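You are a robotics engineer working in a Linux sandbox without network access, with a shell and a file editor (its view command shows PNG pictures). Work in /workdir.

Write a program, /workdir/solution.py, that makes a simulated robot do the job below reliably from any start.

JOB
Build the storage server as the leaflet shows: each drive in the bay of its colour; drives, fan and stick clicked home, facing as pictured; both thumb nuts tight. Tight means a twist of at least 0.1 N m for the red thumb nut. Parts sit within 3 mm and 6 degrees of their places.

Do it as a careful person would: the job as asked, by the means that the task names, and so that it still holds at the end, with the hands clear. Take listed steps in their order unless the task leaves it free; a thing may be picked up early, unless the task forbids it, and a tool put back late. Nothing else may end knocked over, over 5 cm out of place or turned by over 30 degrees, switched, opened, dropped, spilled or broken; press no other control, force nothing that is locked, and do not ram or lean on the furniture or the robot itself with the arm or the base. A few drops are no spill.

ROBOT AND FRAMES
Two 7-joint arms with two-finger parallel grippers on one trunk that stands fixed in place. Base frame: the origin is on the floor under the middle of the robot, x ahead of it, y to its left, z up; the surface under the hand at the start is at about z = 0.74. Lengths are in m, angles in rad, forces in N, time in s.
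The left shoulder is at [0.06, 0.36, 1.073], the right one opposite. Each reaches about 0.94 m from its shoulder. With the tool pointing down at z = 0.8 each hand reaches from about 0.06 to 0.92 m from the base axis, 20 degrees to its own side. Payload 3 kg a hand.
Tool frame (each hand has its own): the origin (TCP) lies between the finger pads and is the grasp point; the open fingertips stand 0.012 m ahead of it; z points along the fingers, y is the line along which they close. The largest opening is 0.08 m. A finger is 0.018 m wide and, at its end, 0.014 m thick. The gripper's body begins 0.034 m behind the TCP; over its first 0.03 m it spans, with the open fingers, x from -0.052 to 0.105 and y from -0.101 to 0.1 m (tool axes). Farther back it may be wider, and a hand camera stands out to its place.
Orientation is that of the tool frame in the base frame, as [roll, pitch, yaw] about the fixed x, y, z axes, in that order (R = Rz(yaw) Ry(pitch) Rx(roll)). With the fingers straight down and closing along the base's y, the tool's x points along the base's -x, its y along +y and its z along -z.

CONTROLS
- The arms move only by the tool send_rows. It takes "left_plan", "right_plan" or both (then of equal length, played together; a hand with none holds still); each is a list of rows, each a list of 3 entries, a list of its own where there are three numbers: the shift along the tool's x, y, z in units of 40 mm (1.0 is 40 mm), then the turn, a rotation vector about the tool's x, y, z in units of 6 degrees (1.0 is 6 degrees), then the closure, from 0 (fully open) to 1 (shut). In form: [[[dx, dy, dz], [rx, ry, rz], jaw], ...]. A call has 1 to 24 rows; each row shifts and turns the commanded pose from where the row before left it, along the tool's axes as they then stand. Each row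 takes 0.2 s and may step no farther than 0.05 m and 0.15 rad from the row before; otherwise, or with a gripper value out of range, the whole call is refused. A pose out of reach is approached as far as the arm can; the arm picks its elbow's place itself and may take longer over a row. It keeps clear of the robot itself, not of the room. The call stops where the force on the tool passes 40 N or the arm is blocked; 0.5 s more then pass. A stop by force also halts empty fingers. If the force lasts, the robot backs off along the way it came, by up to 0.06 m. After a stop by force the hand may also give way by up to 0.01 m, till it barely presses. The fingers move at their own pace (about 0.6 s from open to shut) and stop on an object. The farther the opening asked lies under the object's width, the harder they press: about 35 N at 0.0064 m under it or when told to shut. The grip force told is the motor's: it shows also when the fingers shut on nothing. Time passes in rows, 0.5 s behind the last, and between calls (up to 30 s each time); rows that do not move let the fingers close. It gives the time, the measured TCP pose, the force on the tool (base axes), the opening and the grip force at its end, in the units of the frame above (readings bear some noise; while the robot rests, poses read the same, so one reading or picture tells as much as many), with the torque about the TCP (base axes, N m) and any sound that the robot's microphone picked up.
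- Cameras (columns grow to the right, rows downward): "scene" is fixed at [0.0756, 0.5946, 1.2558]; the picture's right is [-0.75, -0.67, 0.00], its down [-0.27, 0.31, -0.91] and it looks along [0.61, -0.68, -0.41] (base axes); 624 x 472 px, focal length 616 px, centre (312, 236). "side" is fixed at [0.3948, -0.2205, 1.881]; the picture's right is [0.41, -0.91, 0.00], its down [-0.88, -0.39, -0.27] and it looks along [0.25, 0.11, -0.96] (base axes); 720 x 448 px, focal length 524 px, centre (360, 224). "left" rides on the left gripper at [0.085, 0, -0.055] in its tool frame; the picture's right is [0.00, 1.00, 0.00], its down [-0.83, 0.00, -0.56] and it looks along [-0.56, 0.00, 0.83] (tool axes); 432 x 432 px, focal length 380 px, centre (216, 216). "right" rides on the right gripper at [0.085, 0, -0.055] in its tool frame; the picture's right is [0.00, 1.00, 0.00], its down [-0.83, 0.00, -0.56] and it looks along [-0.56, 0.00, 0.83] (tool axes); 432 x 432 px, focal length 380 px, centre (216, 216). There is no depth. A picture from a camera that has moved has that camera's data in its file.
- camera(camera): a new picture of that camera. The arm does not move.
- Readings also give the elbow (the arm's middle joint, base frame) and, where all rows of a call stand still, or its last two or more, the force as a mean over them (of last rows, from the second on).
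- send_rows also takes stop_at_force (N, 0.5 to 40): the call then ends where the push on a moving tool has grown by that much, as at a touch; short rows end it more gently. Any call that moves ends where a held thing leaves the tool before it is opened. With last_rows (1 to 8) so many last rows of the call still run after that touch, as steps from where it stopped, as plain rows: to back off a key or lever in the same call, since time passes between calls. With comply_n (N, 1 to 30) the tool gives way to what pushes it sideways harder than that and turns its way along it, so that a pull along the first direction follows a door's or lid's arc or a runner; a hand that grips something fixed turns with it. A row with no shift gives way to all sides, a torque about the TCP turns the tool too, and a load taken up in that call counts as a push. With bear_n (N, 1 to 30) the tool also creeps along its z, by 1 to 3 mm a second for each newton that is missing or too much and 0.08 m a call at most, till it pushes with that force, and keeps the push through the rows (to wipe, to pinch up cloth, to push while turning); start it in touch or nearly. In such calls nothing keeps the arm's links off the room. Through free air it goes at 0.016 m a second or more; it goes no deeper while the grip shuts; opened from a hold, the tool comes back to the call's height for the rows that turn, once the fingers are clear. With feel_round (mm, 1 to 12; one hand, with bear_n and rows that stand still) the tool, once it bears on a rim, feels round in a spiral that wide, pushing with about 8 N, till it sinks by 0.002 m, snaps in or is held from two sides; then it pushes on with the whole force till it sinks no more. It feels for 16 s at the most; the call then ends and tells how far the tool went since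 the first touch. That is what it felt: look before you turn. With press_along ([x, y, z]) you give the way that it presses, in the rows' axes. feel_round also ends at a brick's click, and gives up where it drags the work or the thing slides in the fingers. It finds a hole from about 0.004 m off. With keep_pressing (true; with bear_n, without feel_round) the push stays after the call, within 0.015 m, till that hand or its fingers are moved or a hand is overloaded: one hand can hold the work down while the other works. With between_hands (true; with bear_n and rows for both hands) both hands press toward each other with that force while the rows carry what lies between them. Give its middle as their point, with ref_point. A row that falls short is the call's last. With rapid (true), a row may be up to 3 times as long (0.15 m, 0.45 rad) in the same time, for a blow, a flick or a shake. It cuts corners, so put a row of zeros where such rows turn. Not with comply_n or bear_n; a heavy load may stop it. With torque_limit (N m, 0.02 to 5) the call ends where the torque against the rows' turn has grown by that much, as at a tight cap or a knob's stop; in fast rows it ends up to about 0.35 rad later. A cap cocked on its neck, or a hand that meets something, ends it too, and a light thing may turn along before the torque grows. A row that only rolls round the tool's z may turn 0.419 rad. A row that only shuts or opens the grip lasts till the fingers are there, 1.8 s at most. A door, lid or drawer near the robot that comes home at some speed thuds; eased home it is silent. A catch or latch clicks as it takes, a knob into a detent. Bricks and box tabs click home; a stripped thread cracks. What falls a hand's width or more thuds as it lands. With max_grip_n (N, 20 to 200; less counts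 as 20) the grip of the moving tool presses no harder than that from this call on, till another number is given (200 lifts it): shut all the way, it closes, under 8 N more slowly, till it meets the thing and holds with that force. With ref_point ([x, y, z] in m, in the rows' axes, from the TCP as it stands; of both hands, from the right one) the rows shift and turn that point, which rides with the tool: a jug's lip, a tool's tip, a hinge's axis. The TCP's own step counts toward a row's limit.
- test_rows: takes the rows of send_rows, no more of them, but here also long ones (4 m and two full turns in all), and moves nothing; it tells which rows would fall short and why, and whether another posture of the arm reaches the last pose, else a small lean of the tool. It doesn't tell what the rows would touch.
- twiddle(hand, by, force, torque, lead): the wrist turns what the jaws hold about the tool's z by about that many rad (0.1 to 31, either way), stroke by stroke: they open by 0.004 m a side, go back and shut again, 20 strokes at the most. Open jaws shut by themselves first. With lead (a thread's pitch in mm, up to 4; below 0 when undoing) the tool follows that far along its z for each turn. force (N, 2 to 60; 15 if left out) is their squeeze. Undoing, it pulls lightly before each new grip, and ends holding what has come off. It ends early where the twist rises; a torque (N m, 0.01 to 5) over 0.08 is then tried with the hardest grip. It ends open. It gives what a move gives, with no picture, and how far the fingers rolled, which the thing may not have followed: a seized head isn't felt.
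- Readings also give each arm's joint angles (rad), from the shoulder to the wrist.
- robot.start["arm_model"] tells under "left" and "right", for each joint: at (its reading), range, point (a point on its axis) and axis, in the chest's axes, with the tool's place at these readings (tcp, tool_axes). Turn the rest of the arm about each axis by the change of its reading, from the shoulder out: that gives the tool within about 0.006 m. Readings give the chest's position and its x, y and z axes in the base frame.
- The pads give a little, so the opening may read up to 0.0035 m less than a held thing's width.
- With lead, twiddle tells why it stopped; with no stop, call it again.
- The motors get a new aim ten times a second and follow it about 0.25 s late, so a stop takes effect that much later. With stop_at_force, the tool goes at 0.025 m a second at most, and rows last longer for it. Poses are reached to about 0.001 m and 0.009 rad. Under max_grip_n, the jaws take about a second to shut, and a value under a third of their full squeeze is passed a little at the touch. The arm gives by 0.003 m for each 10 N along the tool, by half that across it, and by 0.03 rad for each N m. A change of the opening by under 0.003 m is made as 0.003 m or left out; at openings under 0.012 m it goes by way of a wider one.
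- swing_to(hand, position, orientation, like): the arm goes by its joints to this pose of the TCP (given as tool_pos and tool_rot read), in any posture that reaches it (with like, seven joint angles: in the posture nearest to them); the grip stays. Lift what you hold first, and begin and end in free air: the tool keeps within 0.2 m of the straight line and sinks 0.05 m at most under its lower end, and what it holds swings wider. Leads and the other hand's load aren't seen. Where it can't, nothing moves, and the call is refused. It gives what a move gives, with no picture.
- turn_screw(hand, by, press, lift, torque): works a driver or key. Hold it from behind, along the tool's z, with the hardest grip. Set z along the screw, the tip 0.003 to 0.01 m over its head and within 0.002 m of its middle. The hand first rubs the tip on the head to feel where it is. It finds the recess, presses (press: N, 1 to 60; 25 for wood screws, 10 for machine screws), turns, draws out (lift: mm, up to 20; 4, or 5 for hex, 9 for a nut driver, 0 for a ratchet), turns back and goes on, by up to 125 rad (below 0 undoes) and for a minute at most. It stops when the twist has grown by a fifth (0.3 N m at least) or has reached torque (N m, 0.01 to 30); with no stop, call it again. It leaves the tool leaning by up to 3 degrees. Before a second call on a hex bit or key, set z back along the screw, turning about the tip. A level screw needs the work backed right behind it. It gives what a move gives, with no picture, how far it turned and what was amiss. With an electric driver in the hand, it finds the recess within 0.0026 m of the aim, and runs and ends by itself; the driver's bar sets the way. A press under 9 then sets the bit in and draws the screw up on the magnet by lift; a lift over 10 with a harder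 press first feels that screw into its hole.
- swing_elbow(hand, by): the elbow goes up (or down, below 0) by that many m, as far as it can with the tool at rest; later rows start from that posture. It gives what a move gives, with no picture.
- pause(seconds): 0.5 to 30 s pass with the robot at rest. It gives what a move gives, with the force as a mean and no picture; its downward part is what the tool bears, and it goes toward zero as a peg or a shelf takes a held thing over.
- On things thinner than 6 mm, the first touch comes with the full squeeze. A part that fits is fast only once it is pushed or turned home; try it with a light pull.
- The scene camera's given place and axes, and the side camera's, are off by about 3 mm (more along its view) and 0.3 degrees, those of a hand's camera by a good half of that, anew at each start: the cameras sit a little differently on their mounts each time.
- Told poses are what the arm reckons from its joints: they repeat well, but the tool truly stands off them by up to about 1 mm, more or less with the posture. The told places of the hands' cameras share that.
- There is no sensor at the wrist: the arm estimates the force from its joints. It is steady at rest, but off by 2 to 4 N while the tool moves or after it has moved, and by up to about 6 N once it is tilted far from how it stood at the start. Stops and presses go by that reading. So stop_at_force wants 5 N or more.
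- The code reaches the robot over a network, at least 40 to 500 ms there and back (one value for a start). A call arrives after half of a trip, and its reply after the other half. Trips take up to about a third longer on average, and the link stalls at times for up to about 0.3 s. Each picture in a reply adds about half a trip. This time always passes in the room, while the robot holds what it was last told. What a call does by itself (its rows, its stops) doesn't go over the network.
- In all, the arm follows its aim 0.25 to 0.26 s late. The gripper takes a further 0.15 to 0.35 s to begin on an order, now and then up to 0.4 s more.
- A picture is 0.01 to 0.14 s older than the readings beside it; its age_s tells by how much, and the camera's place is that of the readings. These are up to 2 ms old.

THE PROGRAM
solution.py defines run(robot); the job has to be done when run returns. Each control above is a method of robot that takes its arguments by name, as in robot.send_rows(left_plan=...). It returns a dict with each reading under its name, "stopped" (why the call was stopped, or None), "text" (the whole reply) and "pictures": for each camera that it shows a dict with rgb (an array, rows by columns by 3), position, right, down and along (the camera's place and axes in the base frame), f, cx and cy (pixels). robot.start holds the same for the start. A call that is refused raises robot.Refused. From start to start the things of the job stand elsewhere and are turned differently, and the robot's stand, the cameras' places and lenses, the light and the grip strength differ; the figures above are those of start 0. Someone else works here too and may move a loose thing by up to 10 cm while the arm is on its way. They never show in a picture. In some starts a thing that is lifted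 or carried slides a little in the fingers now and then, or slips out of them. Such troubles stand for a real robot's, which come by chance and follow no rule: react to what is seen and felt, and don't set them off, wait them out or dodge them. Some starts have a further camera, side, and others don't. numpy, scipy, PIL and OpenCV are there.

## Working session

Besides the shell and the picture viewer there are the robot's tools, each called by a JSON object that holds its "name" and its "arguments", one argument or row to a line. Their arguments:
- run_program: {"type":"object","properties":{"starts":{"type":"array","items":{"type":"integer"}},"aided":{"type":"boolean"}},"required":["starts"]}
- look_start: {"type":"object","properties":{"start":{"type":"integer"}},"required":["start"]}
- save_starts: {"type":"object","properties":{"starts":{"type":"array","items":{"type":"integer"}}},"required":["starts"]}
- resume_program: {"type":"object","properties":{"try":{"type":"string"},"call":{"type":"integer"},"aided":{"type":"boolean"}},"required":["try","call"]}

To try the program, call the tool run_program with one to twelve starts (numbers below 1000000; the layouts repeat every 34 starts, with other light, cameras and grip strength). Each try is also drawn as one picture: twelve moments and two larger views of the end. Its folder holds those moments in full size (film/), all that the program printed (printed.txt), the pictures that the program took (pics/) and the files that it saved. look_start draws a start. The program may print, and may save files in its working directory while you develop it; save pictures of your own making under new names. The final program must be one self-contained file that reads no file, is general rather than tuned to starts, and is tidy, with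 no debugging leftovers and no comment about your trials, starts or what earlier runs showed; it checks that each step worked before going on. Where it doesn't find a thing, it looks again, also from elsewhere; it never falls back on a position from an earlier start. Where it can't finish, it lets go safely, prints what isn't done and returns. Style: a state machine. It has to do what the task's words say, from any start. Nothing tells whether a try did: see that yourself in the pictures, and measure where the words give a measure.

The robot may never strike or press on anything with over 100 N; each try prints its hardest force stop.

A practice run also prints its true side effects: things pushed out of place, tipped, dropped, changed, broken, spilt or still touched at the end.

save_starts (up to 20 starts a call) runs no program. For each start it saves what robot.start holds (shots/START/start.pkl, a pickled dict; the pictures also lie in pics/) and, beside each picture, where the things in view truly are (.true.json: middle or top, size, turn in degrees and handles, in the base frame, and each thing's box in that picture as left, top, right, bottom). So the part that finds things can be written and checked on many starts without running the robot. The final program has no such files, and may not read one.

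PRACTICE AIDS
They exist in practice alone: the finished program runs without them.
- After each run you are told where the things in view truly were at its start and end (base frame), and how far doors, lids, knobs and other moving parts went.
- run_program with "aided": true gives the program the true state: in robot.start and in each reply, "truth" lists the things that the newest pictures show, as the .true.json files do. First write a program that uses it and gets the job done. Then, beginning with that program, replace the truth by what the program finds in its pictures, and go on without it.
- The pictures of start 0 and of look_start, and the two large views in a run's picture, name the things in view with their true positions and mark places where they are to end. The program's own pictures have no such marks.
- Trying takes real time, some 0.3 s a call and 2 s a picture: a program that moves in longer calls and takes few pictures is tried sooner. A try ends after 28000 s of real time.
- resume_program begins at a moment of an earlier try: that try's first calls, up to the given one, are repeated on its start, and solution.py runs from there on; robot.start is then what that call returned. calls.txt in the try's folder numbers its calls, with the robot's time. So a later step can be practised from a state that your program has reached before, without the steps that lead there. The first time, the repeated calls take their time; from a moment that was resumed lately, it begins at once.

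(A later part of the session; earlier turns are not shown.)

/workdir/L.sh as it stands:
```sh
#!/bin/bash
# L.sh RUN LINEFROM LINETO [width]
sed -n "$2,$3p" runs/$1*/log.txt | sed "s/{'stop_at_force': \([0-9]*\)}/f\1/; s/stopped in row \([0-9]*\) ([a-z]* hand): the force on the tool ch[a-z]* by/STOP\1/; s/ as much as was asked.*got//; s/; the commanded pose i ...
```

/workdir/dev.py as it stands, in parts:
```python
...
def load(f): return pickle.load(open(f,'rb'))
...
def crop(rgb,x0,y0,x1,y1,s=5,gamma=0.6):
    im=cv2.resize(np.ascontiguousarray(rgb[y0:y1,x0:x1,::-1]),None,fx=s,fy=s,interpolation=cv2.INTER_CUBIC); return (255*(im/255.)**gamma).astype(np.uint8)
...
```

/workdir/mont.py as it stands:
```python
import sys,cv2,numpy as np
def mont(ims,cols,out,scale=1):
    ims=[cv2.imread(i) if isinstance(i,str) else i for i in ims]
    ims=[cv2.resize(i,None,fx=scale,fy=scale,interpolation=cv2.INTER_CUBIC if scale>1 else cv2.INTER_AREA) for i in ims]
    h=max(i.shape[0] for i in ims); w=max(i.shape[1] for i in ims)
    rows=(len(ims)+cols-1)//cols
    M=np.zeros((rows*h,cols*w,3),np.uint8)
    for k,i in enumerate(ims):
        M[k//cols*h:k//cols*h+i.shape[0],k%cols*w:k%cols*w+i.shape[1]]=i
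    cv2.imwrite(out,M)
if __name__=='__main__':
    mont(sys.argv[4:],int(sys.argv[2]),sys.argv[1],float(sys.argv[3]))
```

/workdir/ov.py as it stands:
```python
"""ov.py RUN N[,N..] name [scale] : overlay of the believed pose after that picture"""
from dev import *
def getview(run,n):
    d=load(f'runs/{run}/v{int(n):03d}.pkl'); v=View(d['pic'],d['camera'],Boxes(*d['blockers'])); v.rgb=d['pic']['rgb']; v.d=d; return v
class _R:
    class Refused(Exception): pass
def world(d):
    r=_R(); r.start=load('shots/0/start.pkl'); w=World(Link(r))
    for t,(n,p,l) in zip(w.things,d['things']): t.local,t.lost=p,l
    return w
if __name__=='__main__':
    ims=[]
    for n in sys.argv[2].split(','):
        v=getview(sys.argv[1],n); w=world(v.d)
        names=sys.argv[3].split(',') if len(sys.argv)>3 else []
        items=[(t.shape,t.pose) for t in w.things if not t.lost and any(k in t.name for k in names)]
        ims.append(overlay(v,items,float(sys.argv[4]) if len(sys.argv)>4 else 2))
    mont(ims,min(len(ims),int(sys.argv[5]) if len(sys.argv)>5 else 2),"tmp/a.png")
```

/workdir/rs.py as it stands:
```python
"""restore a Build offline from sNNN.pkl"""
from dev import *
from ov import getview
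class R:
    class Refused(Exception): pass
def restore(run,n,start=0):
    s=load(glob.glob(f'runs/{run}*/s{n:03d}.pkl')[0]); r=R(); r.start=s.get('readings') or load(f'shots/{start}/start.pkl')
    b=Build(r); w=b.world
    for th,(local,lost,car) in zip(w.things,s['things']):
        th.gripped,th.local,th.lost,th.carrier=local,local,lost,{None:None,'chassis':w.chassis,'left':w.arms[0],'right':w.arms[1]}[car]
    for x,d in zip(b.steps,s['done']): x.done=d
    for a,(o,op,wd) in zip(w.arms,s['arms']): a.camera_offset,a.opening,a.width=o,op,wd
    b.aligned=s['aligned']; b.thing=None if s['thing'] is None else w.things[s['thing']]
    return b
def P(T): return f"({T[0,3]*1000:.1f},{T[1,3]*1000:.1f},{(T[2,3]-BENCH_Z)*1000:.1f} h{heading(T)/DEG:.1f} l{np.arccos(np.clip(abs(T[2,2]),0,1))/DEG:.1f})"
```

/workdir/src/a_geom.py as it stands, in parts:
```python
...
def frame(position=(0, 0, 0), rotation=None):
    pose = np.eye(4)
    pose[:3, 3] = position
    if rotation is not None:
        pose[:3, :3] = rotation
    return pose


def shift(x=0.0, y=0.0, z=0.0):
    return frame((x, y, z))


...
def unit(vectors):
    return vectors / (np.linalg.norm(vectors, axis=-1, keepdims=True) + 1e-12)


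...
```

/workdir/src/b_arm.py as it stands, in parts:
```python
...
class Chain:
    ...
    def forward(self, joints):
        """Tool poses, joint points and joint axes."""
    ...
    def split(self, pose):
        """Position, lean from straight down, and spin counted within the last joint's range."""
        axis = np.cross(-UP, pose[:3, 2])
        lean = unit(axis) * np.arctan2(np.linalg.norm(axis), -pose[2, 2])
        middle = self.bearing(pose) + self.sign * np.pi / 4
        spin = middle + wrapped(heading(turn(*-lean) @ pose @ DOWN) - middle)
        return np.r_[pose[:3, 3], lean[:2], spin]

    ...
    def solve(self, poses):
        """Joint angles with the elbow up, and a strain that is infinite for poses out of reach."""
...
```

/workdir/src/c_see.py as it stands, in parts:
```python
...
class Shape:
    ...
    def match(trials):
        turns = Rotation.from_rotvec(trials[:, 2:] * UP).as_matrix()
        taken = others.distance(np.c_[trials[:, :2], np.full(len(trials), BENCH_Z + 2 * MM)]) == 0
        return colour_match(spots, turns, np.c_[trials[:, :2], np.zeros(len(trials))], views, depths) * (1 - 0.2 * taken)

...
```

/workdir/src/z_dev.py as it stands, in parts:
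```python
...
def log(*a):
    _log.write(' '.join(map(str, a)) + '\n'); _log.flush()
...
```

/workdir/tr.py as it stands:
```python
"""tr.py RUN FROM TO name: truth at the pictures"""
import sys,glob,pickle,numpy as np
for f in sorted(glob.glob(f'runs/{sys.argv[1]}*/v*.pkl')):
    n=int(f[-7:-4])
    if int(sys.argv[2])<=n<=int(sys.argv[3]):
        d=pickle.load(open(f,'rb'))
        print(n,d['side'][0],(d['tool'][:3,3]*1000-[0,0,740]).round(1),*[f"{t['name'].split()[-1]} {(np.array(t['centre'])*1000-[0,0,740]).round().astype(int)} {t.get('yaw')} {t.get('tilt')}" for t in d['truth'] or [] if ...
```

```bash
cd /workdir; ./L.sh 030_start40 178 196; echo ...; ./L.sh 030_start40 278 300; echo ...; ./L.sh 030_start40 427 447; echo ...;  ./L.sh 030_start40 550 602
```

```text
 #101 t268 l 2 p[620.5 72.7 115.3] F[-0.6 -1. 0.9] gap74.0/0 
 #102 t270 l 9 p[620.2 72.6 187.3] F[0. -0.3 -0.2] gap74.0/0 
CHECK red drive
CHOOSE 
 plan fan relay left cost0.27 tool(789.0,384.0,26.8 h-142.7 l5.2) goalFalse via (585.7,34.5,265.6 h71.1 l48.4) tool(602.1,-13.6,310.8 h180.0 l48.4)
PICK fan
 #103 t275 l 23 p[790.5 383.7 187.9] F[-0.1 -1.9 -2.7] gap80.1/0 
 locate fan True [0.89] (756.3,359.1,20.6 h38.2 l84.2) d[0.6 0.1 -0.3][-0.3 -0.7 -0.6]
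 #105 t281 l 13 f10 p[789.1 385. 67.8] F[-1. -1.1 -2.4] gap80.1/0 
 locate fan True [0.86] (756.4,359.7,20.0 h38.0 l84.7) d[-0.6 -0.4 0.5][0. 0.4 0. ]
 #107 t284 l 8 f10 p[787.7 390.4 40.4] F[0.4 -1.1 0.2] gap80.1/0 
 #108 t290 l 24 f25 p[792. 382.4 38.6] F[-1.2 -1.9 4.1] gap79.9/0 
 #109 t292 l 9 f25 p[794. 381.2 37.2] F[-5. -2.4 17.9] gap80.1/0 
 #110 t294 l 2 p[794.3 381.7 37.8] F[-5.9 -1. 21.1] gap75.3/11 
 #111 t296 l 2 p[794.7 381.4 38.2] F[-1.9 -2.8 0.5] gap80.1/0 
TROUBLE the left hand missed the fan
RECOVER fan
...
 locate dust filter True [0.81] (724.4,292.8,4.1 h-90.1 l0.5) d[-0.8 1.4 -0.2][0.3 0.3 -0.7]
 #165 t436 l 7 f10 p[749.4 295. 134.2] F[-2.5 -1. 0.1] gap25.7/0 
 locate dust filter True [0.82] (724.2,293.7,4.2 h-90.0 l0.2) d[-0.9 -0.2 0. ][-0.1 0.4 0.1]
 #167 t439 l 6 f10 p[748.7 294.5 93.9] F[-2.1 0.1 -0.7] gap25.7/0 
 #168 t441 l 2 p[748.7 294.5 93.9] F[-1.9 0.2 -0.7] gap6.0/36 
 #169 t443 l 14 p[748.9 294.9 188.6] F[-1.1 0. -1.6] gap0.0/28 stopped in row 10 (left hand): the held thing left the tool
TROUBLE the left hand could not rise: stopped in row 10 (left hand): the held thing left the tool
RECOVER dust filter
 #170 t444 l 2 p[748.9 294.8 188.4] F[-1.1 -0.1 -2. ] gap12.9/0 
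CHOOSE 
SURVEY 
 #171 t450 l 24 p[621.3 298. 360.4] F[-1.7 -2. 0.7] gap80.1/0 
 #172 t453 l 14 p[547.1 299.3 461.4] F[-2.9 -0.8 -2.6] gap80.1/0 
 #174 t456 l 9 p[548.6 41.2 460.8] F[-0.7 -1.2 -0.1] gap80.1/0 
 #176 t461 l 24 p[486.8 332.3 410.1] F[-3.1 -2.5 0.2] gap80.1/0 
 #177 t465 l 14 p[451.9 501.7 380.2] F[-2. -2.5 -1.4] gap80.1/0 
 #178 t470 r 24 p[511.2 -309.6 431.1] F[-0.9 -0.8 0.4] gap80.1/0 
 #179 t474 r 14 p[547.2 -199.6 461. ] F[0. 1.3 0. ] gap80.1/0 
...
CHECK lid
CHOOSE 
 plan thumb nut relay left cost1.78 tool(826.3,134.4,16.7 h0.0 l30.0) goal(754.2,457.3,0.0 h0.0 l0.0) 
PICK thumb nut
 #259 t688 r 22 p[449.4 -500.2 380.7] F[0.8 0.4 -0.2] gap20.1/0 
 #260 t693 l 24 p[708. 248.3 249.9] F[-1.2 -1.6 -1.7] gap38.1/0 
 #261 t696 l 11 p[826.3 134.1 190.2] F[-0.4 -1. -1.1] gap38.1/0 
 locate thumb nut True [0.76] (826.3,134.5,0.0 h-90.0 l0.0) d[-0.1 -0. -0. ][-0. 0. -0.]
 #263 t703 l 14 f10 p[829. 136.9 63.7] F[-1.9 0. 0.9] gap38.1/0 the left forearm leant on something, up to 33 N | stopped in row 14 (left hand): the arm was blocked (fore
TROUBLE the left hand met something on its way down
RECOVER thumb nut
 #264 t706 l 12 p[829.3 136.5 188.9] F[-0.3 -0.7 1.2] gap38.1/0 the left forearm leant on something, up to 10 N
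CHOOSE 
 plan thumb nut relay left cost1.78 tool(826.3,134.5,16.7 h0.0 l30.0) goal(754.2,457.3,0.0 h0.0 l0.0) 
PICK thumb nut
 #265 t714 l 2 p[825.6 134.3 189.5] F[-1. -1.8 1.2] gap38.1/0 
 locate thumb nut True [0.77] (826.4,134.8,0.0 h-90.0 l0.0) d[-0.3 0.1 0. ][-0. 0. -0.]
 #267 t720 l 14 f10 p[828.1 135.9 64.6] F[-0.9 -2.3 -0.7] gap38.1/0 the left forearm leant on something, up to 34 N | hardest press of base, trunk or arm so far: 34 N
TROUBLE the left hand met something on its way down
...
CHECK thumb nut
CHOOSE 
 plan boot stick seat left cost1.39 tool(708.7,352.6,39.3 h6.5 l30.5) goal(535.4,-57.0,29.0 h-92.4 l0.1) 
PICK boot stick
 #325 t1193 l 21 p[708.6 353.1 191.5] F[-1.7 -1.2 -0.2] gap37.7/0 hardest press of base, trunk or arm so far: 34 N
 locate boot stick True [0.56] (708.0,352.4,4.2 h-88.4 l2.0) d[-1.7 0.9 -0.1][1.3 1.5 -3.2]
 #327 t1199 l 14 f10 p[709.8 353.9 80.1] F[-2.2 -1.7 -1.6] gap37.7/0 hardest press of base, trunk or arm so far: 34 N
 locate boot stick True [0.58] (709.4,353.7,4.1 h-90.6 l0.7) d[-1.3 1.5 -0.1][1.9 1.2 -2.1]
 #329 t1202 l 7 f10 p[709.2 354.8 38.6] F[0.9 -2. 0.1] gap37.7/0 hardest press of base, trunk or arm so far: 34 N
 #330 t1203 l 2 p[709.2 354.9 38.6] F[0.9 -2. 0.1] gap18.0/31 hardest press of base, trunk or arm so far: 34 N
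 #331 t1207 l 14 p[709.2 353.8 208.4] F[-1.8 -1.4 -0.3] gap9.5/0 heard: thud | hardest press of base, trunk or arm so far: 34 N | stopped in row 14 (left hand): the held 
TROUBLE the left hand could not rise: stopped in row 14 (left hand): the held thing left the tool
RECOVER boot stick
 #332 t1208 l 2 p[709.3 353.9 208.5] F[-1.8 -1.4 -0.3] gap21.6/0 hardest press of base, trunk or arm so far: 34 N
CHOOSE 
SURVEY 
 #333 t1211 l 11 p[547.8 300.5 460.7] F[0. -1.6 -2.1] gap79.7/0 hardest press of base, trunk or arm so far: 34 N
 #335 t1214 l 9 p[548.4 41.5 460.8] F[-1.1 -1.2 -1.6] gap79.7/0 hardest press of base, trunk or arm so far: 34 N
 #337 t1219 l 24 p[486.9 332. 411.3] F[-1.4 -1.4 0.1] gap79.7/0 hardest press of base, trunk or arm so far: 34 N
 #338 t1223 l 14 p[450.4 501.5 382. ] F[-0.3 -0.9 -0.2] gap79.7/0 hardest press of base, trunk or arm so far: 34 N
 #339 t1228 r 24 p[511.9 -310.7 431.4] F[0. 0.3 1.1] gap80.1/0 hardest press of base, trunk or arm so far: 34 N
 #340 t1232 r 14 p[548.1 -200. 461.2] F[0.4 -1.3 0.7] gap80.1/0 hardest press of base, trunk or arm so far: 34 N
 #342 t1234 r 8 p[577.9 -414.6 461.6] F[0.4 1.1 1.1] gap80.1/0 hardest press of base, trunk or arm so far: 34 N
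 locate boot stick True [0.0, 0.35] (815.0,328.1,0.1 h-4.2 l1.2) d[22.6 102.9 -175.6][0.3 2.1 86.7]
CHOOSE 
 plan boot stick seat left cost2.05 tool(815.1,327.4,35.1 h85.6 l34.1) goal(535.4,-57.0,29.0 h-92.4 l0.1) 
PICK boot stick
 #344 t1240 r 24 p[490.1 -472.3 405.2] F[0. 0. 1.7] gap80.1/0 hardest press of base, trunk or arm so far: 34 N
 #345 t1243 r 11 p[450.3 -498.5 379.3] F[1.3 0.4 1.6] gap80.1/0 hardest press of base, trunk or arm so far: 34 N
 #346 t1248 l 22 p[814.7 326.6 190.7] F[-1.1 -0.4 -0.9] gap22.3/0 hardest press of base, trunk or arm so far: 34 N
 locate boot stick True [0.22, 0.57] (821.1,340.8,0.1 h-4.3 l1.5) d[5.1 13.1 -0.2][-2.6 -0.4 -0.1]
CHOOSE 
 plan boot stick seat left cost1.30 tool(821.0,341.7,35.1 h85.8 l31.5) goal(535.4,-57.0,29.0 h-92.4 l0.1) 
PICK boot stick
 #348 t1250 l 1 p[821.7 342.7 189.9] F[-2.5 -0.5 -1. ] gap38.2/0 hardest press of base, trunk or arm so far: 34 N
 locate boot stick True [0.54] (821.1,340.9,0.1 h-5.8 l2.7) d[0.1 0.1 0.1][-1.3 0.1 -1.6]
 #350 t1256 l 13 f10 p[821.3 343.6 74.6] F[-4.3 -0.3 -0.7] gap38.2/0 hardest press of base, trunk or arm so far: 34 N
 locate boot stick True [0.5] (820.3,341.3,0.4 h-4.7 l4.7) d[-0.9 0.3 0.3][-1.4 2.6 1.3]
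 #352 t1259 l 7 f10 p[822.3 344.7 34.9] F[-3.5 -1.4 -1. ] gap38.2/0 hardest press of base, trunk or arm so far: 34 N
 #353 t1260 l 2 p[822.2 344.7 34.8] F[-3.6 -1.3 -1.2] gap10.2/0 hardest press of base, trunk or arm so far: 34 N
 #354 t1262 l 2 p[822.2 344.7 34.8] F[-3.5 -1.4 -1.2] gap28.2/0 hardest press of base, trunk or arm so far: 34 N
TROUBLE the left hand missed the boot stick
RECOVER boot stick
 #355 t1265 l 13 p[823.1 344.1 191.8] F[-0.7 -0.2 -0.8] gap28.2/0 hardest press of base, trunk or arm so far: 34 N
```

```bash
cd /workdir; sed -i 's/s\/ \[0-9.\]\*s$\/\/;/s\/ [0-9.]*s$\/\/; s\/|\\? \\?hardest press of base, trunk or arm so far: [0-9]* N\/\/;/' L.sh; ./L.sh 030_start46 88 97 150; echo ...; ./L.sh 030_start46 340 389 150 | grep -v "refine panel"; python tr.py 030_start46 205 222 panel,chassis; echo; ./L.sh 030_start58 234 241 150;  ./L.sh 030_start58 255 355 150 | grep -v "refine ch" | grep -A100 "locate dust" | head -32; python tr.py 030_start58 150 215 filter | head -22
```

```text
 locate blue drive True [0.67] (610.6,257.5,4.1 h-90.1 l0.1) d[1. 0.4 -0. ][-0.2 -0.1 -0.2]
 #51 t146 l 7 f10 p[609.4 258.1 130.2] F[0. 1. 2.4] gap80.1/0 
 locate blue drive True [0.72] (611.0,258.3,4.1 h-90.0 l0.4) d[-0.9 0.4 0.1][0.2 0.3 0.1]
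 #53 t149 l 6 f10 p[610.1 259.1 90.2] F[-0.1 0.2 0.7] gap80.1/0 
 #54 t150 l 2 p[609.9 259.2 90.3] F[-0.7 0.4 0.6] gap70.0/30 
 #55 t153 l 14 p[609.6 258.5 183.8] F[-0.3 1.3 -0.7] gap62.0/0 stopped in row 10 (left hand): the held thing left the tool
TROUBLE the left hand could not rise: stopped in row 10 (left hand): the held thing left the tool
RECOVER blue drive
...
 #201 t535 l 10 f9 p[591.2 54. 118.5] F[-1.9 0. 10.9] gap5.9/38 
 #202 t537 l 2 p[591.2 54.2 118.4] F[0.3 -0.2 0.9] gap13.0/0 
 #203 t540 l 9 p[592. 54.7 182. ] F[1. 1. -1.2] gap13.0/0 
CHECK dust filter
CHOOSE 
 plan side panel seat right cost0.09 tool(635.9,-391.8,100.2 h-89.9 l0.2) goal(672.3,-27.2,28.7 h-87.3 l0.2) 
PICK side panel
 #204 t545 l 18 p[451. 498.3 381.9] F[0.3 0.3 1.4] gap13.0/0 
 #205 t549 r 15 p[637.1 -392.8 186.4] F[0.7 -1. 0.7] gap23.1/0 
 locate side panel True (634.6,-319.0,4.3 h-90.1 l0.2) d[-0.5 -1.2 -0.1][-0.1 -0.1 -0.2]
 #207 t552 r 6 f10 p[634.3 -390.2 140.2] F[2.4 0.7 1.6] gap23.1/0 
 locate side panel True (634.4,-318.2,4.2 h-90.1 l0.2) d[-0.8 -0.3 -0.2][-0.1 -0.1 -0. ]
 #209 t555 r 6 f10 p[634.8 -390.4 99.9] F[2.5 -0.6 1.6] gap23.1/0 
 #210 t556 r 2 p[634.9 -390.4 100.1] F[3.1 -0.3 2.2] gap3.1/38 
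 #211 t560 r 14 p[634.6 -390.6 271.2] F[2.6 0.3 0.1] gap3.1/38 
PLACE side panel
 #212 t562 r 10 p[675.6 -99. 271.9] F[0.9 0. 1.9] gap3.1/38 
 gauge side panel 0.8 (673.1,-26.5,175.3 h-87.6 l0.0) d[-0. 0.6 -0. ][0. -0. -0.3]
 refine chassis 0.52 (620.3,-31.3,0.3 h-87.5 l0.2) d[1.5 0.8 -0.4][0.1 0. -0.2]
 #214 t569 r 13 f8 p[676.4 -101.2 145.7] F[0.9 0.1 0.1] gap3.1/38 
 gauge side panel 0.85 (673.1,-29.6,49.6 h-87.5 l0.0) d[-0. 0.1 0. ][0.2 0. 0.1]
 refine chassis 0.57 (619.5,-30.7,0.3 h-87.5 l0.2) d[-0.6 -0.8 0. ][0.1 0.1 0. ]
 #216 t575 r 24 f20 p[675.1 -97.8 143. ] F[2.3 -0.6 0.5] gap3.1/38 
 #217 t578 r 15 f20 p[676.2 -97.6 139. ] F[1.2 3. 11.3] gap3.1/38 
 #218 t580 r 11 f9 p[676.1 -99.5 139.4] F[1.5 0.2 1.5] gap3.1/38 STOP6
TROUBLE the side panel did not go in
RECOVER side panel
 #219 t584 r 12 p[676.8 -99.8 270.5] F[0.9 -0.3 0. ] gap3.1/38 
CHOOSE 
 plan side panel seat right cost0.00 tool(676.8,-99.8,270.5 h-86.9 l0.0) goal(672.3,-28.3,28.5 h-87.5 l0.2) 
PLACE side panel
 #220 t585 r 2 p[674.7 -100.2 271.1] F[0.9 -0.7 0. ] gap3.1/38 
 gauge side panel 0.76 (671.4,-28.5,175.2 h-87.3 l0.0) d[0. -0.3 -0. ][-0.3 -0. -0. ]
 refine chassis 0.5 (619.7,-31.0,0.1 h-87.4 l0.3) d[0.3 0.3 -0.2][0. -0.1 0. ]
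 #222 t591 r 13 f8 p[674.6 -100.1 147. ] F[1.6 0. -0.3] gap3.1/38 
 gauge side panel 0.8 (671.7,-28.1,51.2 h-87.5 l0.0) d[0. 0.7 0. ][0.3 0. -0.2]
 refine chassis 0.54 (619.3,-30.4,0.4 h-87.5 l0.3) d[-0.6 -0.4 0.4][0. 0.1 -0. ]
 #224 t597 r 24 f20 p[676.1 -97.7 142.5] F[2.1 0.3 -0.2] gap3.1/38 
 #225 t601 r 15 f20 p[676.2 -98. 138.8] F[0.1 1.3 12.2] gap3.1/38 
 #226 t602 r 11 f9 p[675.8 -98.7 139.1] F[1. 0.2 1.3] gap3.1/38 STOP6
TROUBLE the side panel did not go in
RECOVER side panel
206 r [ 636.9 -392.9  186.6] chassis [605 -30  72] -87.0 0 panel [ 586 -320   55] -90.0 1 panel [ 634 -320   55] -90.0 1
208 r [ 634.  -390.5  140. ] chassis [605 -30  72] -87.0 0 panel [ 586 -320   55] -90.0 1 panel [ 634 -320   55] -90.0 1
213 r [675.3 -98.2 271.6] chassis [605 -30  72] -87.0 0 panel [ 586 -320   55] -90.0 1 panel [672 -28 226] -87.0 1
215 r [ 676.2 -101.5  145.8] chassis [605 -30  72] -87.0 0 panel [ 586 -320   55] -90.0 1 panel [673 -31 100] -87.0 1
221 r [ 674.6 -100.7  271.2] chassis [605 -30  72] -87.0 0 panel [ 586 -320   55] -90.0 1 panel [671 -31 225] -87.0 1

 #135 t399 l 7 f10 p[700.9 245.5 135.7] F[0.1 -1.6 1.3] gap25.8/0 
 locate dust filter True [0.81] (724.3,245.4,4.2 h-90.1 l0.3) d[-1.6 2.4 -0.5][0.8 1. 0.1]
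 #137 t402 l 6 f10 p[701.7 245.9 94. ] F[2.4 -0.4 0.5] gap25.8/0 
 #138 t404 l 2 p[701.5 245.8 93.7] F[2. -0.4 2. ] gap6.0/31 
 #139 t406 l 14 p[701. 245.8 126.2] F[0. -1.2 0.9] gap0.0/24 stopped in row 6 (left hand): the held thing left the tool
TROUBLE the left hand could not rise: stopped in row 6 (left hand): the held thing left the tool
RECOVER dust filter
 locate dust filter True [0.0, 0.71] (723.6,244.3,4.1 h-89.9 l0.8) d[1.7 0.4 -32.5][0.4 -0.9 -0.1]
CHOOSE 
 plan dust filter seat left cost0.04 tool(699.8,245.5,94.2 h-179.9 l0.8) goal(615.1,55.6,28.1 h-89.8 l0.1) 
PICK dust filter
 #154 t452 r 24 p[491. -473.2 405.5] F[1.9 0.3 0.8] gap80.1/0 
 #155 t455 r 11 p[449.9 -500.2 380.5] F[1.2 2.1 -1. ] gap80.1/0 
 #156 t459 l 14 p[700.4 246.5 186.3] F[0.1 0.4 1.8] gap25.7/0 
 locate dust filter True [0.84] (723.2,245.8,4.6 h-89.7 l0.9) d[-1.4 -0.5 0.5][-0.7 0.9 0.2]
 #158 t463 l 7 f10 p[701.3 245.1 135.3] F[1.1 -0.1 2.4] gap25.7/0 
 locate dust filter True [0.81] (723.2,246.0,4.6 h-89.9 l0.8) d[-0.2 0. -0. ][0. 0.1 -0.2]
 #160 t466 l 6 f10 p[700.9 246.6 94.3] F[0.7 -0.4 2.8] gap25.7/0 
 #161 t468 l 2 p[701. 246.6 94.7] F[1. -0.7 3.5] gap5.4/31 
 #162 t472 l 14 p[700.6 245.3 265.6] F[0.5 0.2 0.6] gap5.4/31 
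PLACE dust filter
 #163 t474 l 9 p[592.4 55.7 264.2] F[-0.9 -0.4 1.2] gap5.4/31 
 gauge dust filter 0.93 (616.9,54.1,174.9 h-89.7 l0.2) d[1.5 1.9 0.3][0.8 -1. 0. ]
 #165 t481 l 13 f8 p[592.7 55.6 141.7] F[-0.5 -0.3 1.1] gap5.4/31 
 gauge dust filter 0.92 (616.5,55.7,52.5 h-89.7 l0.0) d[0.1 -0.1 0.1][-0. -0.1 0. ]
 #167 t487 l 24 f20 p[602.8 55.3 148. ] F[-2.1 -1.7 1. ] gap5.4/30 
 #168 t493 l 24 f20 p[602.9 55.5 133.9] F[-2.8 -1.3 3.5] gap5.4/32 
 #169 t497 l 17 f20 p[593.4 55.7 129.3] F[-0.4 -1.7 6. ] gap5.4/31 
 #170 t500 l 10 f9 p[591.8 55.3 126.1] F[-0.7 -0.6 1.5] gap5.4/31 STOP7
TROUBLE the dust filter did not go in
RECOVER dust filter
 #171 t503 l 12 p[592.4 55.2 265.6] F[-0.3 0.1 1.5] gap5.4/31 
CHOOSE 
 plan dust filter seat left cost0.00 tool(592.4,55.2,265.6 h179.9 l0.4) goal(615.0,55.8,28.5 h-89.9 l0.0) 
PLACE dust filter
 #172 t504 l 1 p[590.9 55.1 265.7] F[-0.2 -0.6 0.1] gap5.4/31 
 gauge dust filter 0.92 (613.5,54.8,175.5 h-89.9 l0.0) d[0. -0.8 -0.3][-0.5 -0.1 0.1]
 #174 t511 l 13 f8 p[590.7 56.5 142. ] F[0.4 0.1 1.3] gap5.4/31 
 gauge dust filter 0.76 (608.5,57.0,50.9 h-89.4 l2.4) d[-0.1 -4.9 -0.9][-2.4 0. 0.1]
151 r [ 548.2 -200.   460.4] filter [725 245  52] -90.0 0
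153 r [ 577.7 -414.6  461.6] filter [725 245  52] -90.0 0
157 l [699.2 246.1 186.4] filter [725 245  52] -90.0 0
159 l [700.6 245.1 135.4] filter [725 245  52] -90.0 0
164 l [591.7  55.2 264.4] filter [617  55 222] -90.0 1
166 l [592.   55.4 142.1] filter [617  55  99] -90.0 0
173 l [590.2  55.  265.5] filter [615  55 223] -90.0 1
175 l [589.6  56.4 141.7] filter [615  57  99] -89.0 0
180 l [592.2  55.1 264.8] filter [618  55 223] -90.0 2
182 l [591.4  56.  142.4] filter [616  56 100] -90.0 0
189 l [590.4  55.2 265.4] filter [615  55 223] -90.0 0
191 l [590.8  55.5 141.4] filter [615  56  98] -89.0 0
198 l [590.3  55.7 264.2] filter [615  56 221] -89.0 1
200 l [590.3  55.6 142.5] filter [615  56 100] -89.0 0
209 r [ 633.7 -391.9  186.6] filter [615  55  76] -90.0 0
211 r [ 633.4 -389.3  140.5] filter [615  55  76] -90.0 0
```

```bash
cd /workdir; ./L.sh 030_start58 293 358 130 | grep -v "RECOVER\|CHOOSE\|plan\|PLACE\| 1[23] \| [12] p"; for s in 34 40 46; do grep -A14 "^PLACE dust" runs/030_start$s/log.txt | grep "f.*: 20\|f.*: 9\|gauge" | cut -c1-125| sed "s/{'stop_at_force': \([0-9]*\)}/f\1/"; done;  python ov.py 030_start34 287,289 stick,chassis 2 2; cp tmp/a.png tmp/b.png; python ov.py 030_start58 166,175 filter 2 2; python -c "
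import cv2,numpy as np; cv2.imwrite('tmp/a.png',cv2.resize(np.vstack([cv2.imread('tmp/b.png'),cv2.imread('tmp/a.png')]),None,fx=.8,fy=.8,interpolation=cv2.INTER_AREA))"
```

```text
 gauge dust filter 0.92 (613.5,54.8,175.5 h-89.9 l0.0) d[0. -0.8 -0.3][-0.5 -0.1 0.1]
 refine chassis 0.55 (615.4,-29.2,0.4 h-89.8 l0.0) d[-0. 0.3 -0.1][0. -0. 0.1]
 gauge dust filter 0.76 (608.5,57.0,50.9 h-89.4 l2.4) d[-0.1 -4.9 -0.9][-2.4 0. 0.1]
 refine chassis 0.61 (615.1,-29.3,0.3 h-89.9 l0.1) d[0. -0.3 -0.1][0.1 0. -0.1]
 #176 t517 l 24 f20 p[603.2 55.2 142.3] F[-1.2 -1.4 4. ] gap5.4/32 
 #177 t520 l 24 f20 p[605. 54.7 142.9] F[0.4 -1.3 4.7] gap5.6/31 STOP13
 #178 t524 l 19 f9 p[592.8 55.2 134.3] F[-0.6 -0.2 0.9] gap5.4/31 STOP12
TROUBLE the dust filter did not go in
 gauge dust filter 0.94 (619.0,55.3,175.8 h-90.0 l1.4) d[-0.1 3.8 0.8][1.8 0.1 -0.2]
 refine chassis 0.57 (615.5,-29.3,0.4 h-89.8 l0.1) d[0. 0.4 0.1][-0. -0. 0.1]
 gauge dust filter 0.88 (615.9,55.6,52.8 h-90.0 l0.0) d[0.1 -0.1 0. ][-0. -0.1 0. ]
 refine chassis 0.59 (615.3,-29.4,0.3 h-89.9 l0.1) d[0.1 -0.3 -0.1][-0. 0.1 -0.1]
 #183 t540 l 24 f20 p[601.2 55.6 148.3] F[-0.9 -0.6 1.6] gap5.4/31 
 #184 t546 l 24 f20 p[602.1 55.3 133.4] F[-1.7 -3.7 2.4] gap5.4/32 
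 #185 t550 l 17 f20 p[592.5 55.7 129.4] F[-0.4 -2.2 5.4] gap5.4/31 
 #186 t553 l 10 f9 p[591.8 55.1 124. ] F[3.9 -2.8 -0.8] gap5.4/31 STOP8
TROUBLE the dust filter did not go in
 gauge dust filter 0.93 (614.4,56.0,175.7 h-90.0 l0.0) d[-0.9 -0.4 -0.1][-0.2 0.6 -0.1]
 refine chassis 0.55 (615.5,-29.1,0.6 h-89.8 l0.1) d[-0.3 0.2 0.3][-0. -0. 0.1]
 gauge dust filter 0.93 (614.4,56.2,51.6 h-89.5 l0.0) d[-0.3 0.1 0.1][0.1 0.2 0. ]
 refine chassis 0.62 (615.1,-29.1,0.4 h-89.8 l0.1) d[0. -0.4 -0.1][-0.1 0. -0.1]
 #192 t570 l 24 f20 p[601.3 55.6 146.1] F[-0.5 -0.4 2.4] gap5.3/31 
 #193 t576 l 24 f20 p[601.3 55.3 133. ] F[-1.2 -0.8 1.5] gap5.3/31 
 #194 t580 l 16 f20 p[592.8 55.8 129.2] F[-2.3 -0.8 5.1] gap5.4/31 
 #195 t582 l 9 f9 p[592.2 56.1 125.1] F[1.8 -2.5 -1.4] gap5.3/31 STOP7
TROUBLE the dust filter did not go in
 gauge dust filter 0.91 (613.7,56.5,174.3 h-89.4 l0.0) d[-0.2 -0.8 -0.3][-0.5 0.1 0.1]
 refine chassis 0.54 (614.8,-29.1,0.2 h-89.5 l0.1) d[-0.1 -0.3 -0.3][0. -0. 0.3]
 gauge dust filter 0.86 (614.3,56.0,52.8 h-89.5 l0.0) d[-0. -0.1 0.1][0. 0. -0.]
 refine chassis 0.57 (614.5,-29.2,0.4 h-89.6 l0.1) d[0.1 -0.3 0.3][0. 0. -0.1]
 #201 t600 l 24 f20 p[599.8 56.2 146. ] F[-0.3 -1.3 1.6] gap5.3/31 
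 #202 t605 l 24 f20 p[601.8 56.7 133.3] F[1.6 -1.4 4.4] gap5.3/31 
 #203 t610 l 16 f20 p[592.2 56.2 129.2] F[2. -1.1 6.2] gap5.3/31 
 #204 t612 l 9 f9 p[590.4 55.5 119.6] F[-0.6 -0.1 4.2] gap5.3/31 STOP9
 #206 t617 l 9 p[589.7 55.3 187.9] F[0.4 0.6 0.2] gap13.3/0 
CHECK dust filter
      gauge dust filter 0.8  (671.9,-46.8,175.2 h-95.0 l0.6) d[0.2 2.7 0.4][ 1.  -0.1 -0. ] 0.0s
      gauge dust filter 0.75  (670.8,-46.0,52.5 h-94.4 l0.0) d[ 0.  -0.2  0.1][-0.1 -0.   0.1] 0.0s
   #184 t546 l 24 f20 p[657.7 -45.9 149.1] F[-0.2  0.2 -0.3] gap5.6/23 
   #185 t552 l 24 f20 p[658.2 -45.9 135.2] F[-1.   2.4  1.3] gap5.6/23 
   #186 t556 l 17 f20 p[648.  -44.4 130.1] F[0.6 0.9 3. ] gap5.6/23 
   #187 t559 l 9 f9 p[646.2 -45.5 118.8] F[-0.3  2.3  1.4] gap5.6/22 stopped in row 9 (left hand): the forc
      gauge dust filter 0.75  (623.1,110.2,175.7 h-92.1 l0.0) d[ 0.4  0.3 -0.3][ 0.4 -0.2  0.1] 0.0s
      gauge dust filter 0.82  (620.9,110.5,52.8 h-92.1 l0.0) d[ 0.1 -0.1  0.1][-0. -0. -0.] 0.0s
   #196 t513 l 24 f20 p[636.7 110.4 146.7] F[-0.8 -1.9 -1.4] gap5.1/36 
   #197 t518 l 24 f20 p[636.3 110.3 133.1] F[ 0.3 -0.8  1.6] gap5.1/36 
   #198 t522 l 16 f20 p[646.  109.6 128.6] F[-2.4 -0.4  2.7] gap5.1/36 
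   #199 t524 l 9 f9 p[646.8 109.6 118.5] F[-1.7 -0.1  8.5] gap5.1/36 
      gauge dust filter 0.91  (615.4,54.8,174.6 h-87.2 l0.5) d[0.  0.5 0.4][ 0.9 -0.   0. ] 0.0s
      gauge dust filter 0.92  (615.7,54.9,51.4 h-87.3 l0.0) d[ 0.1 -0.1  0. ][-0.  -0.1 -0.1] 0.0s
   #198 t523 l 24 f20 p[601.   55.2 146.2] F[0.2 0.  1.2] gap5.9/38 
   #199 t529 l 24 f20 p[600.8  54.2 132.9] F[ 0.2 -0.4  0.8] gap5.9/38 
   #200 t533 l 16 f20 p[591.7  53.9 128.8] F[1.3 1.4 6. ] gap5.9/38 
   #201 t535 l 10 f9 p[591.2  54.  118.5] F[-1.9  0.  10.9] gap5.9/38 
```

View /workdir/tmp/a.png

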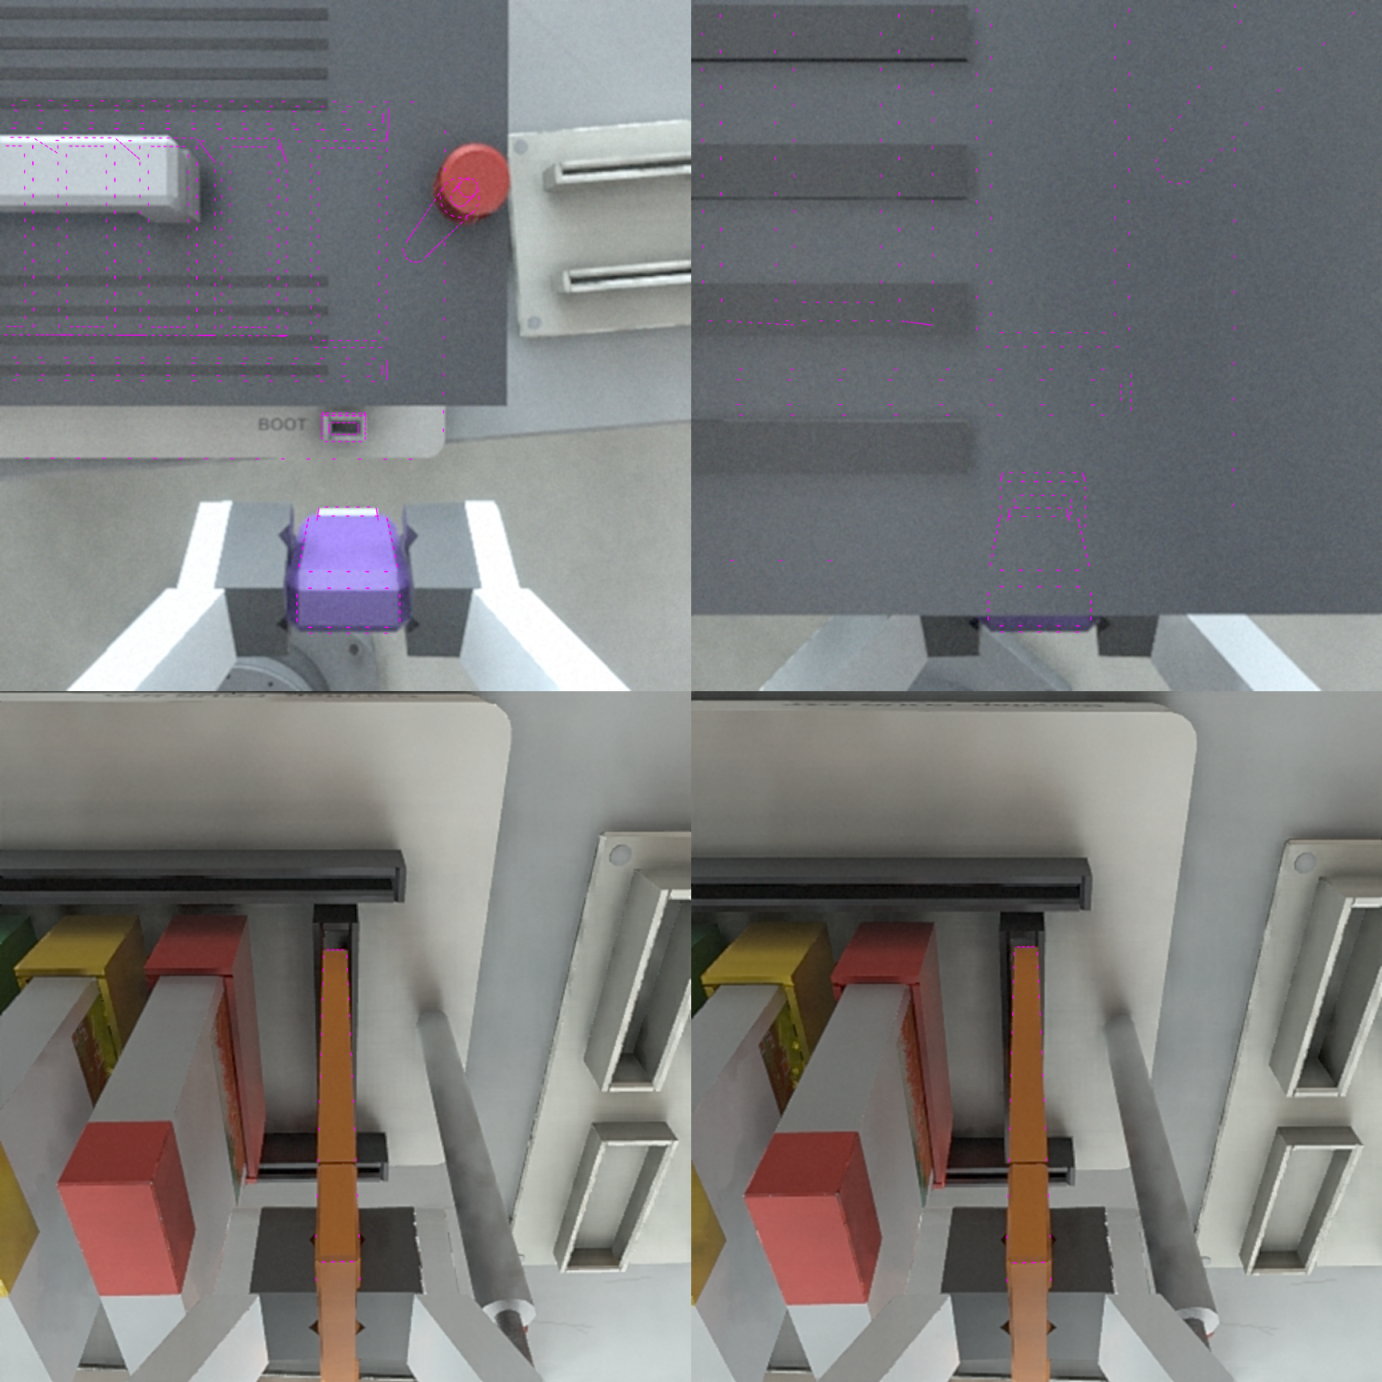

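```bash
cd /workdir; cat > slides.py <<'E'
"""large gauge corrections, and belief error against the truth for held things"""
import sys,glob,pickle,numpy as np,re
from dev import *
from ov import world
for run in sorted(glob.glob(f'runs/{sys.argv[1]}*')):
    L=open(run+'/log.txt').read().split('\n'); n=0
    for l in L:
        m=re.match(r'   #(\d+) picture',l)
        if m: n=int(m.group(1))
        m=re.match(r'\s+gauge (.*?) ([\d.]+)\s+\((.*?) h.*?\) d\[(.*?)\]\[(.*?)\]',l)
        if m:
            d=np.array(m.group(4).split(),float); a=np.array(m.group(5).split(),float)
            if np.abs(d).max()>3 or np.abs(a).max()>2: print(run[5:],n,m.group(1),m.group(2),d,a)
E
python slides.py 030; ls runs/030_start40/film | tr '\n' ' '; python - <<'E'
from dev import *
from rs import *
b=restore('030_start40',258); w=b.world
for t in w.things: print(t.name,P(t.pose)) if t.name in('leaflet','chassis','rack','lid','bench') else 0
d=load('runs/030_start40/v262.pkl'); print(d['tool'].round(3)); print([(t['name'],t['centre'],t['yaw'],t['size']) for t in d['truth'] if 'leaf' in t['name']])
a=w.arms[0]; T=shift(0.829,0.1369,0.74+0.0637)@frame(rotation=d['tool'][:3,:3]); j,s=a.chain.solve([T]); print(j,s); print(a.chain.forward(j)[1][0]-[0,0,0.74])
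E
grep -n "#263" -A1 runs/030_start40/log.txt | cut -c1-420
```

```text
030_start34 135 fan 0.78 [-7.6 -0.1  0.8] [0.  0.5 0.1]
030_start34 289 boot stick 0.46 [ 0.1 -5.1  2.7] [-10.5  -0.1   0.2]
030_start58 175 dust filter 0.76 [-0.1 -4.9 -0.9] [-2.4  0.   0.1]
030_start58 180 dust filter 0.94 [-0.1  3.8  0.8] [ 1.8  0.1 -0.2]
00_0s.png 01_56s.png 02_109s.png 03_144s.png 04_208s.png 05_292s.png 06_412s.png 07_577s.png 08_816s.png 09_1013s.png 10_1214s.png 11_1349s.png bench (510.7,0.1,0.0 h-90.2 l0.2)
leaflet (873.7,23.6,6.1 h-84.3 l0.1)
chassis (619.6,26.3,0.6 h-92.2 l0.1)
lid (619.5,26.2,133.1 h87.8 l0.1)
rack (608.8,282.8,0.1 h-90.1 l0.0)
[[ 0.87  0.    0.5   0.83]
 [ 0.   -1.   -0.    0.13]
 [ 0.5   0.   -0.87  0.93]
 [ 0.    0.    0.    1.  ]]
[('leaflet', [0.972, 0.035, 0.873], -84.0, [0.42, 0.193, 0.265])]
[[ 0.4   1.   -0.15  1.43 -0.2   0.23 -2.61]] [0.22]
[[0.06 0.36 0.33]
 [0.06 0.36 0.33]
 [0.3  0.26 0.5 ]
 [0.35 0.25 0.44]
 [0.66 0.18 0.2 ]
 [0.66 0.18 0.2 ]
 [0.78 0.14 0.15]]
436:   #263 t703 l 14 {'stop_at_force': 10} p[829.  136.9  63.7] F[-1.9  0.   0.9] gap38.1/0 the left forearm leant on something, up to 33 N | stopped in row 14 (left hand): the arm was blocked (forearm on something outside); the commanded pose is now the measured one
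437-TROUBLE the left hand met something on its way down
```

View /workdir/runs/030_start40/film.png

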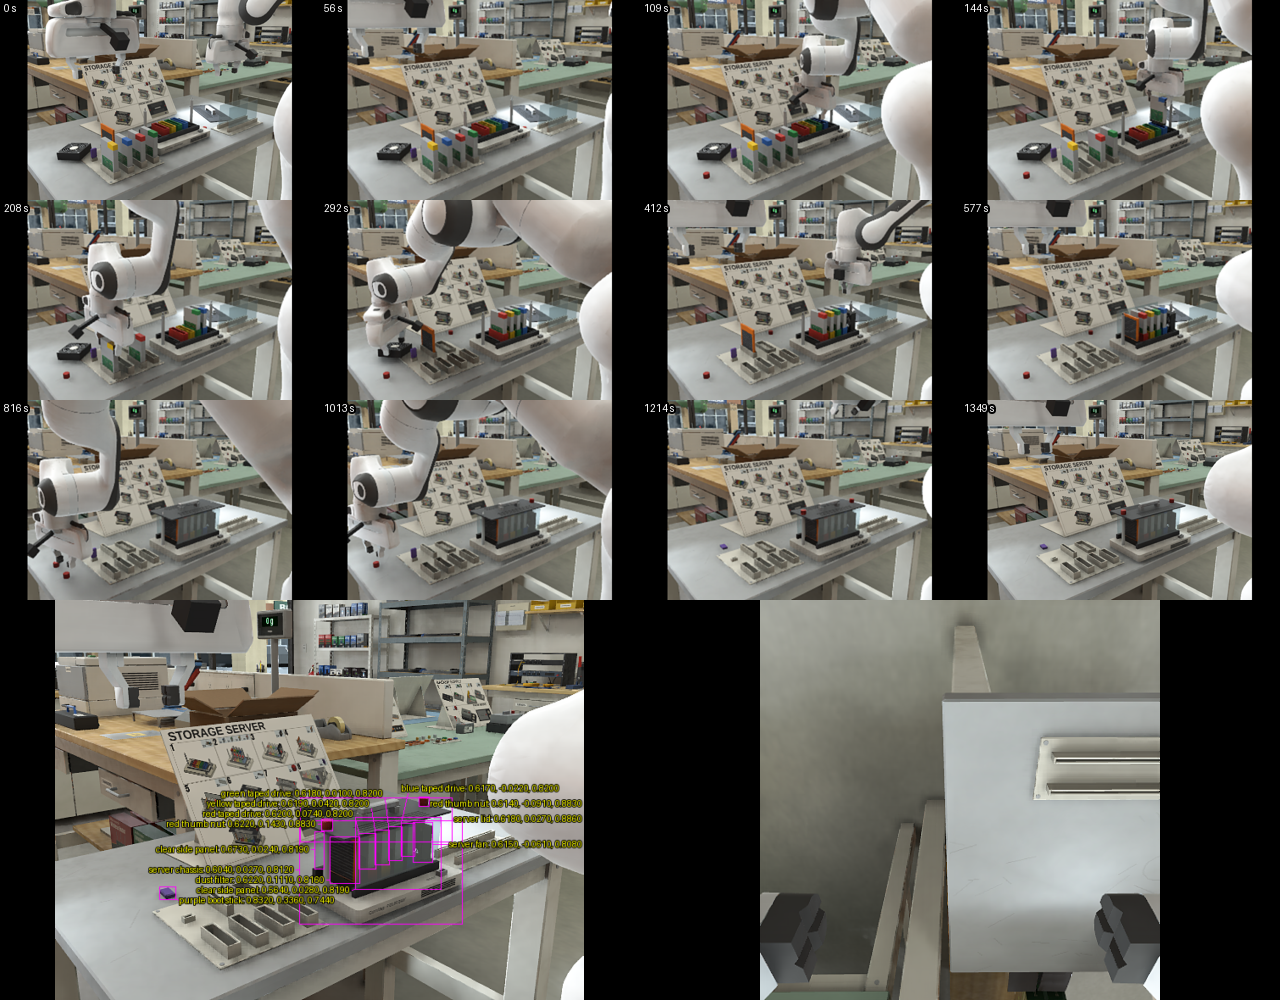

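```bash
cd /workdir; cat > tmp/x2.py <<'E'
from dev import *
from ov import getview
out=[]
c=[]
for run in ('030_start40','030_start58','030_start46'):
    for f in sorted(glob.glob(f'runs/{run}/v*.pkl')):
        d=load(f); t=[t for t in d['truth'] or [] if 'stick' in t['name']]
        if not t: continue
        p=np.array(t[0]['centre']); cam=d['camera']; l=(p-cam[:3,3])@cam[:3,:3]
        if l[2]>0:
            px=216+d['pic']['f']*l[:2]/l[2]
            if (px>45).all() and (px<387).all(): c.append((run,f,px,l[2],unit(cam[:3,3]-p),t[0]['tilt']))
for sel in (lambda e:e[4][0]<-0.25 and e[5]<10, lambda e:e[4][0]>0.25 and e[5]<10, lambda e:e[5]>10):
    k=sorted([e for e in c if sel(e)],key=lambda e:e[3])[:9:2][:4]
    for e in k:
        rgb=load(e[1])['pic']['rgb']; x,y=e[2].astype(int); r=int(min(44,11/e[3]))
        out.append(cv2.resize(crop(rgb,x-r,y-r,x+r,y+r,4,0.8),(260,260)))
    out+= [np.zeros((260,260,3),np.uint8)]*(4-len(k))
mont(out,4,'tmp/a.png')
E
PYTHONPATH=. python tmp/x2.py
```

```text
Traceback (most recent call last):
  File "/workdir/tmp/x2.py", line 1, in <module>
    from dev import *
  File "/workdir/dev.py", line 4, in <module>
    exec(compile(_src,'all','exec'))
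    ~~~~^^^^^^^^^^^^^^^^^^^^^^^^^^^^
  File "all", line 6, in <module>
    def load(f): return pickle.load(open(f,'rb'))
    ^^^^^^^^^^
ModuleNotFoundError: No module named 'cv2'
```

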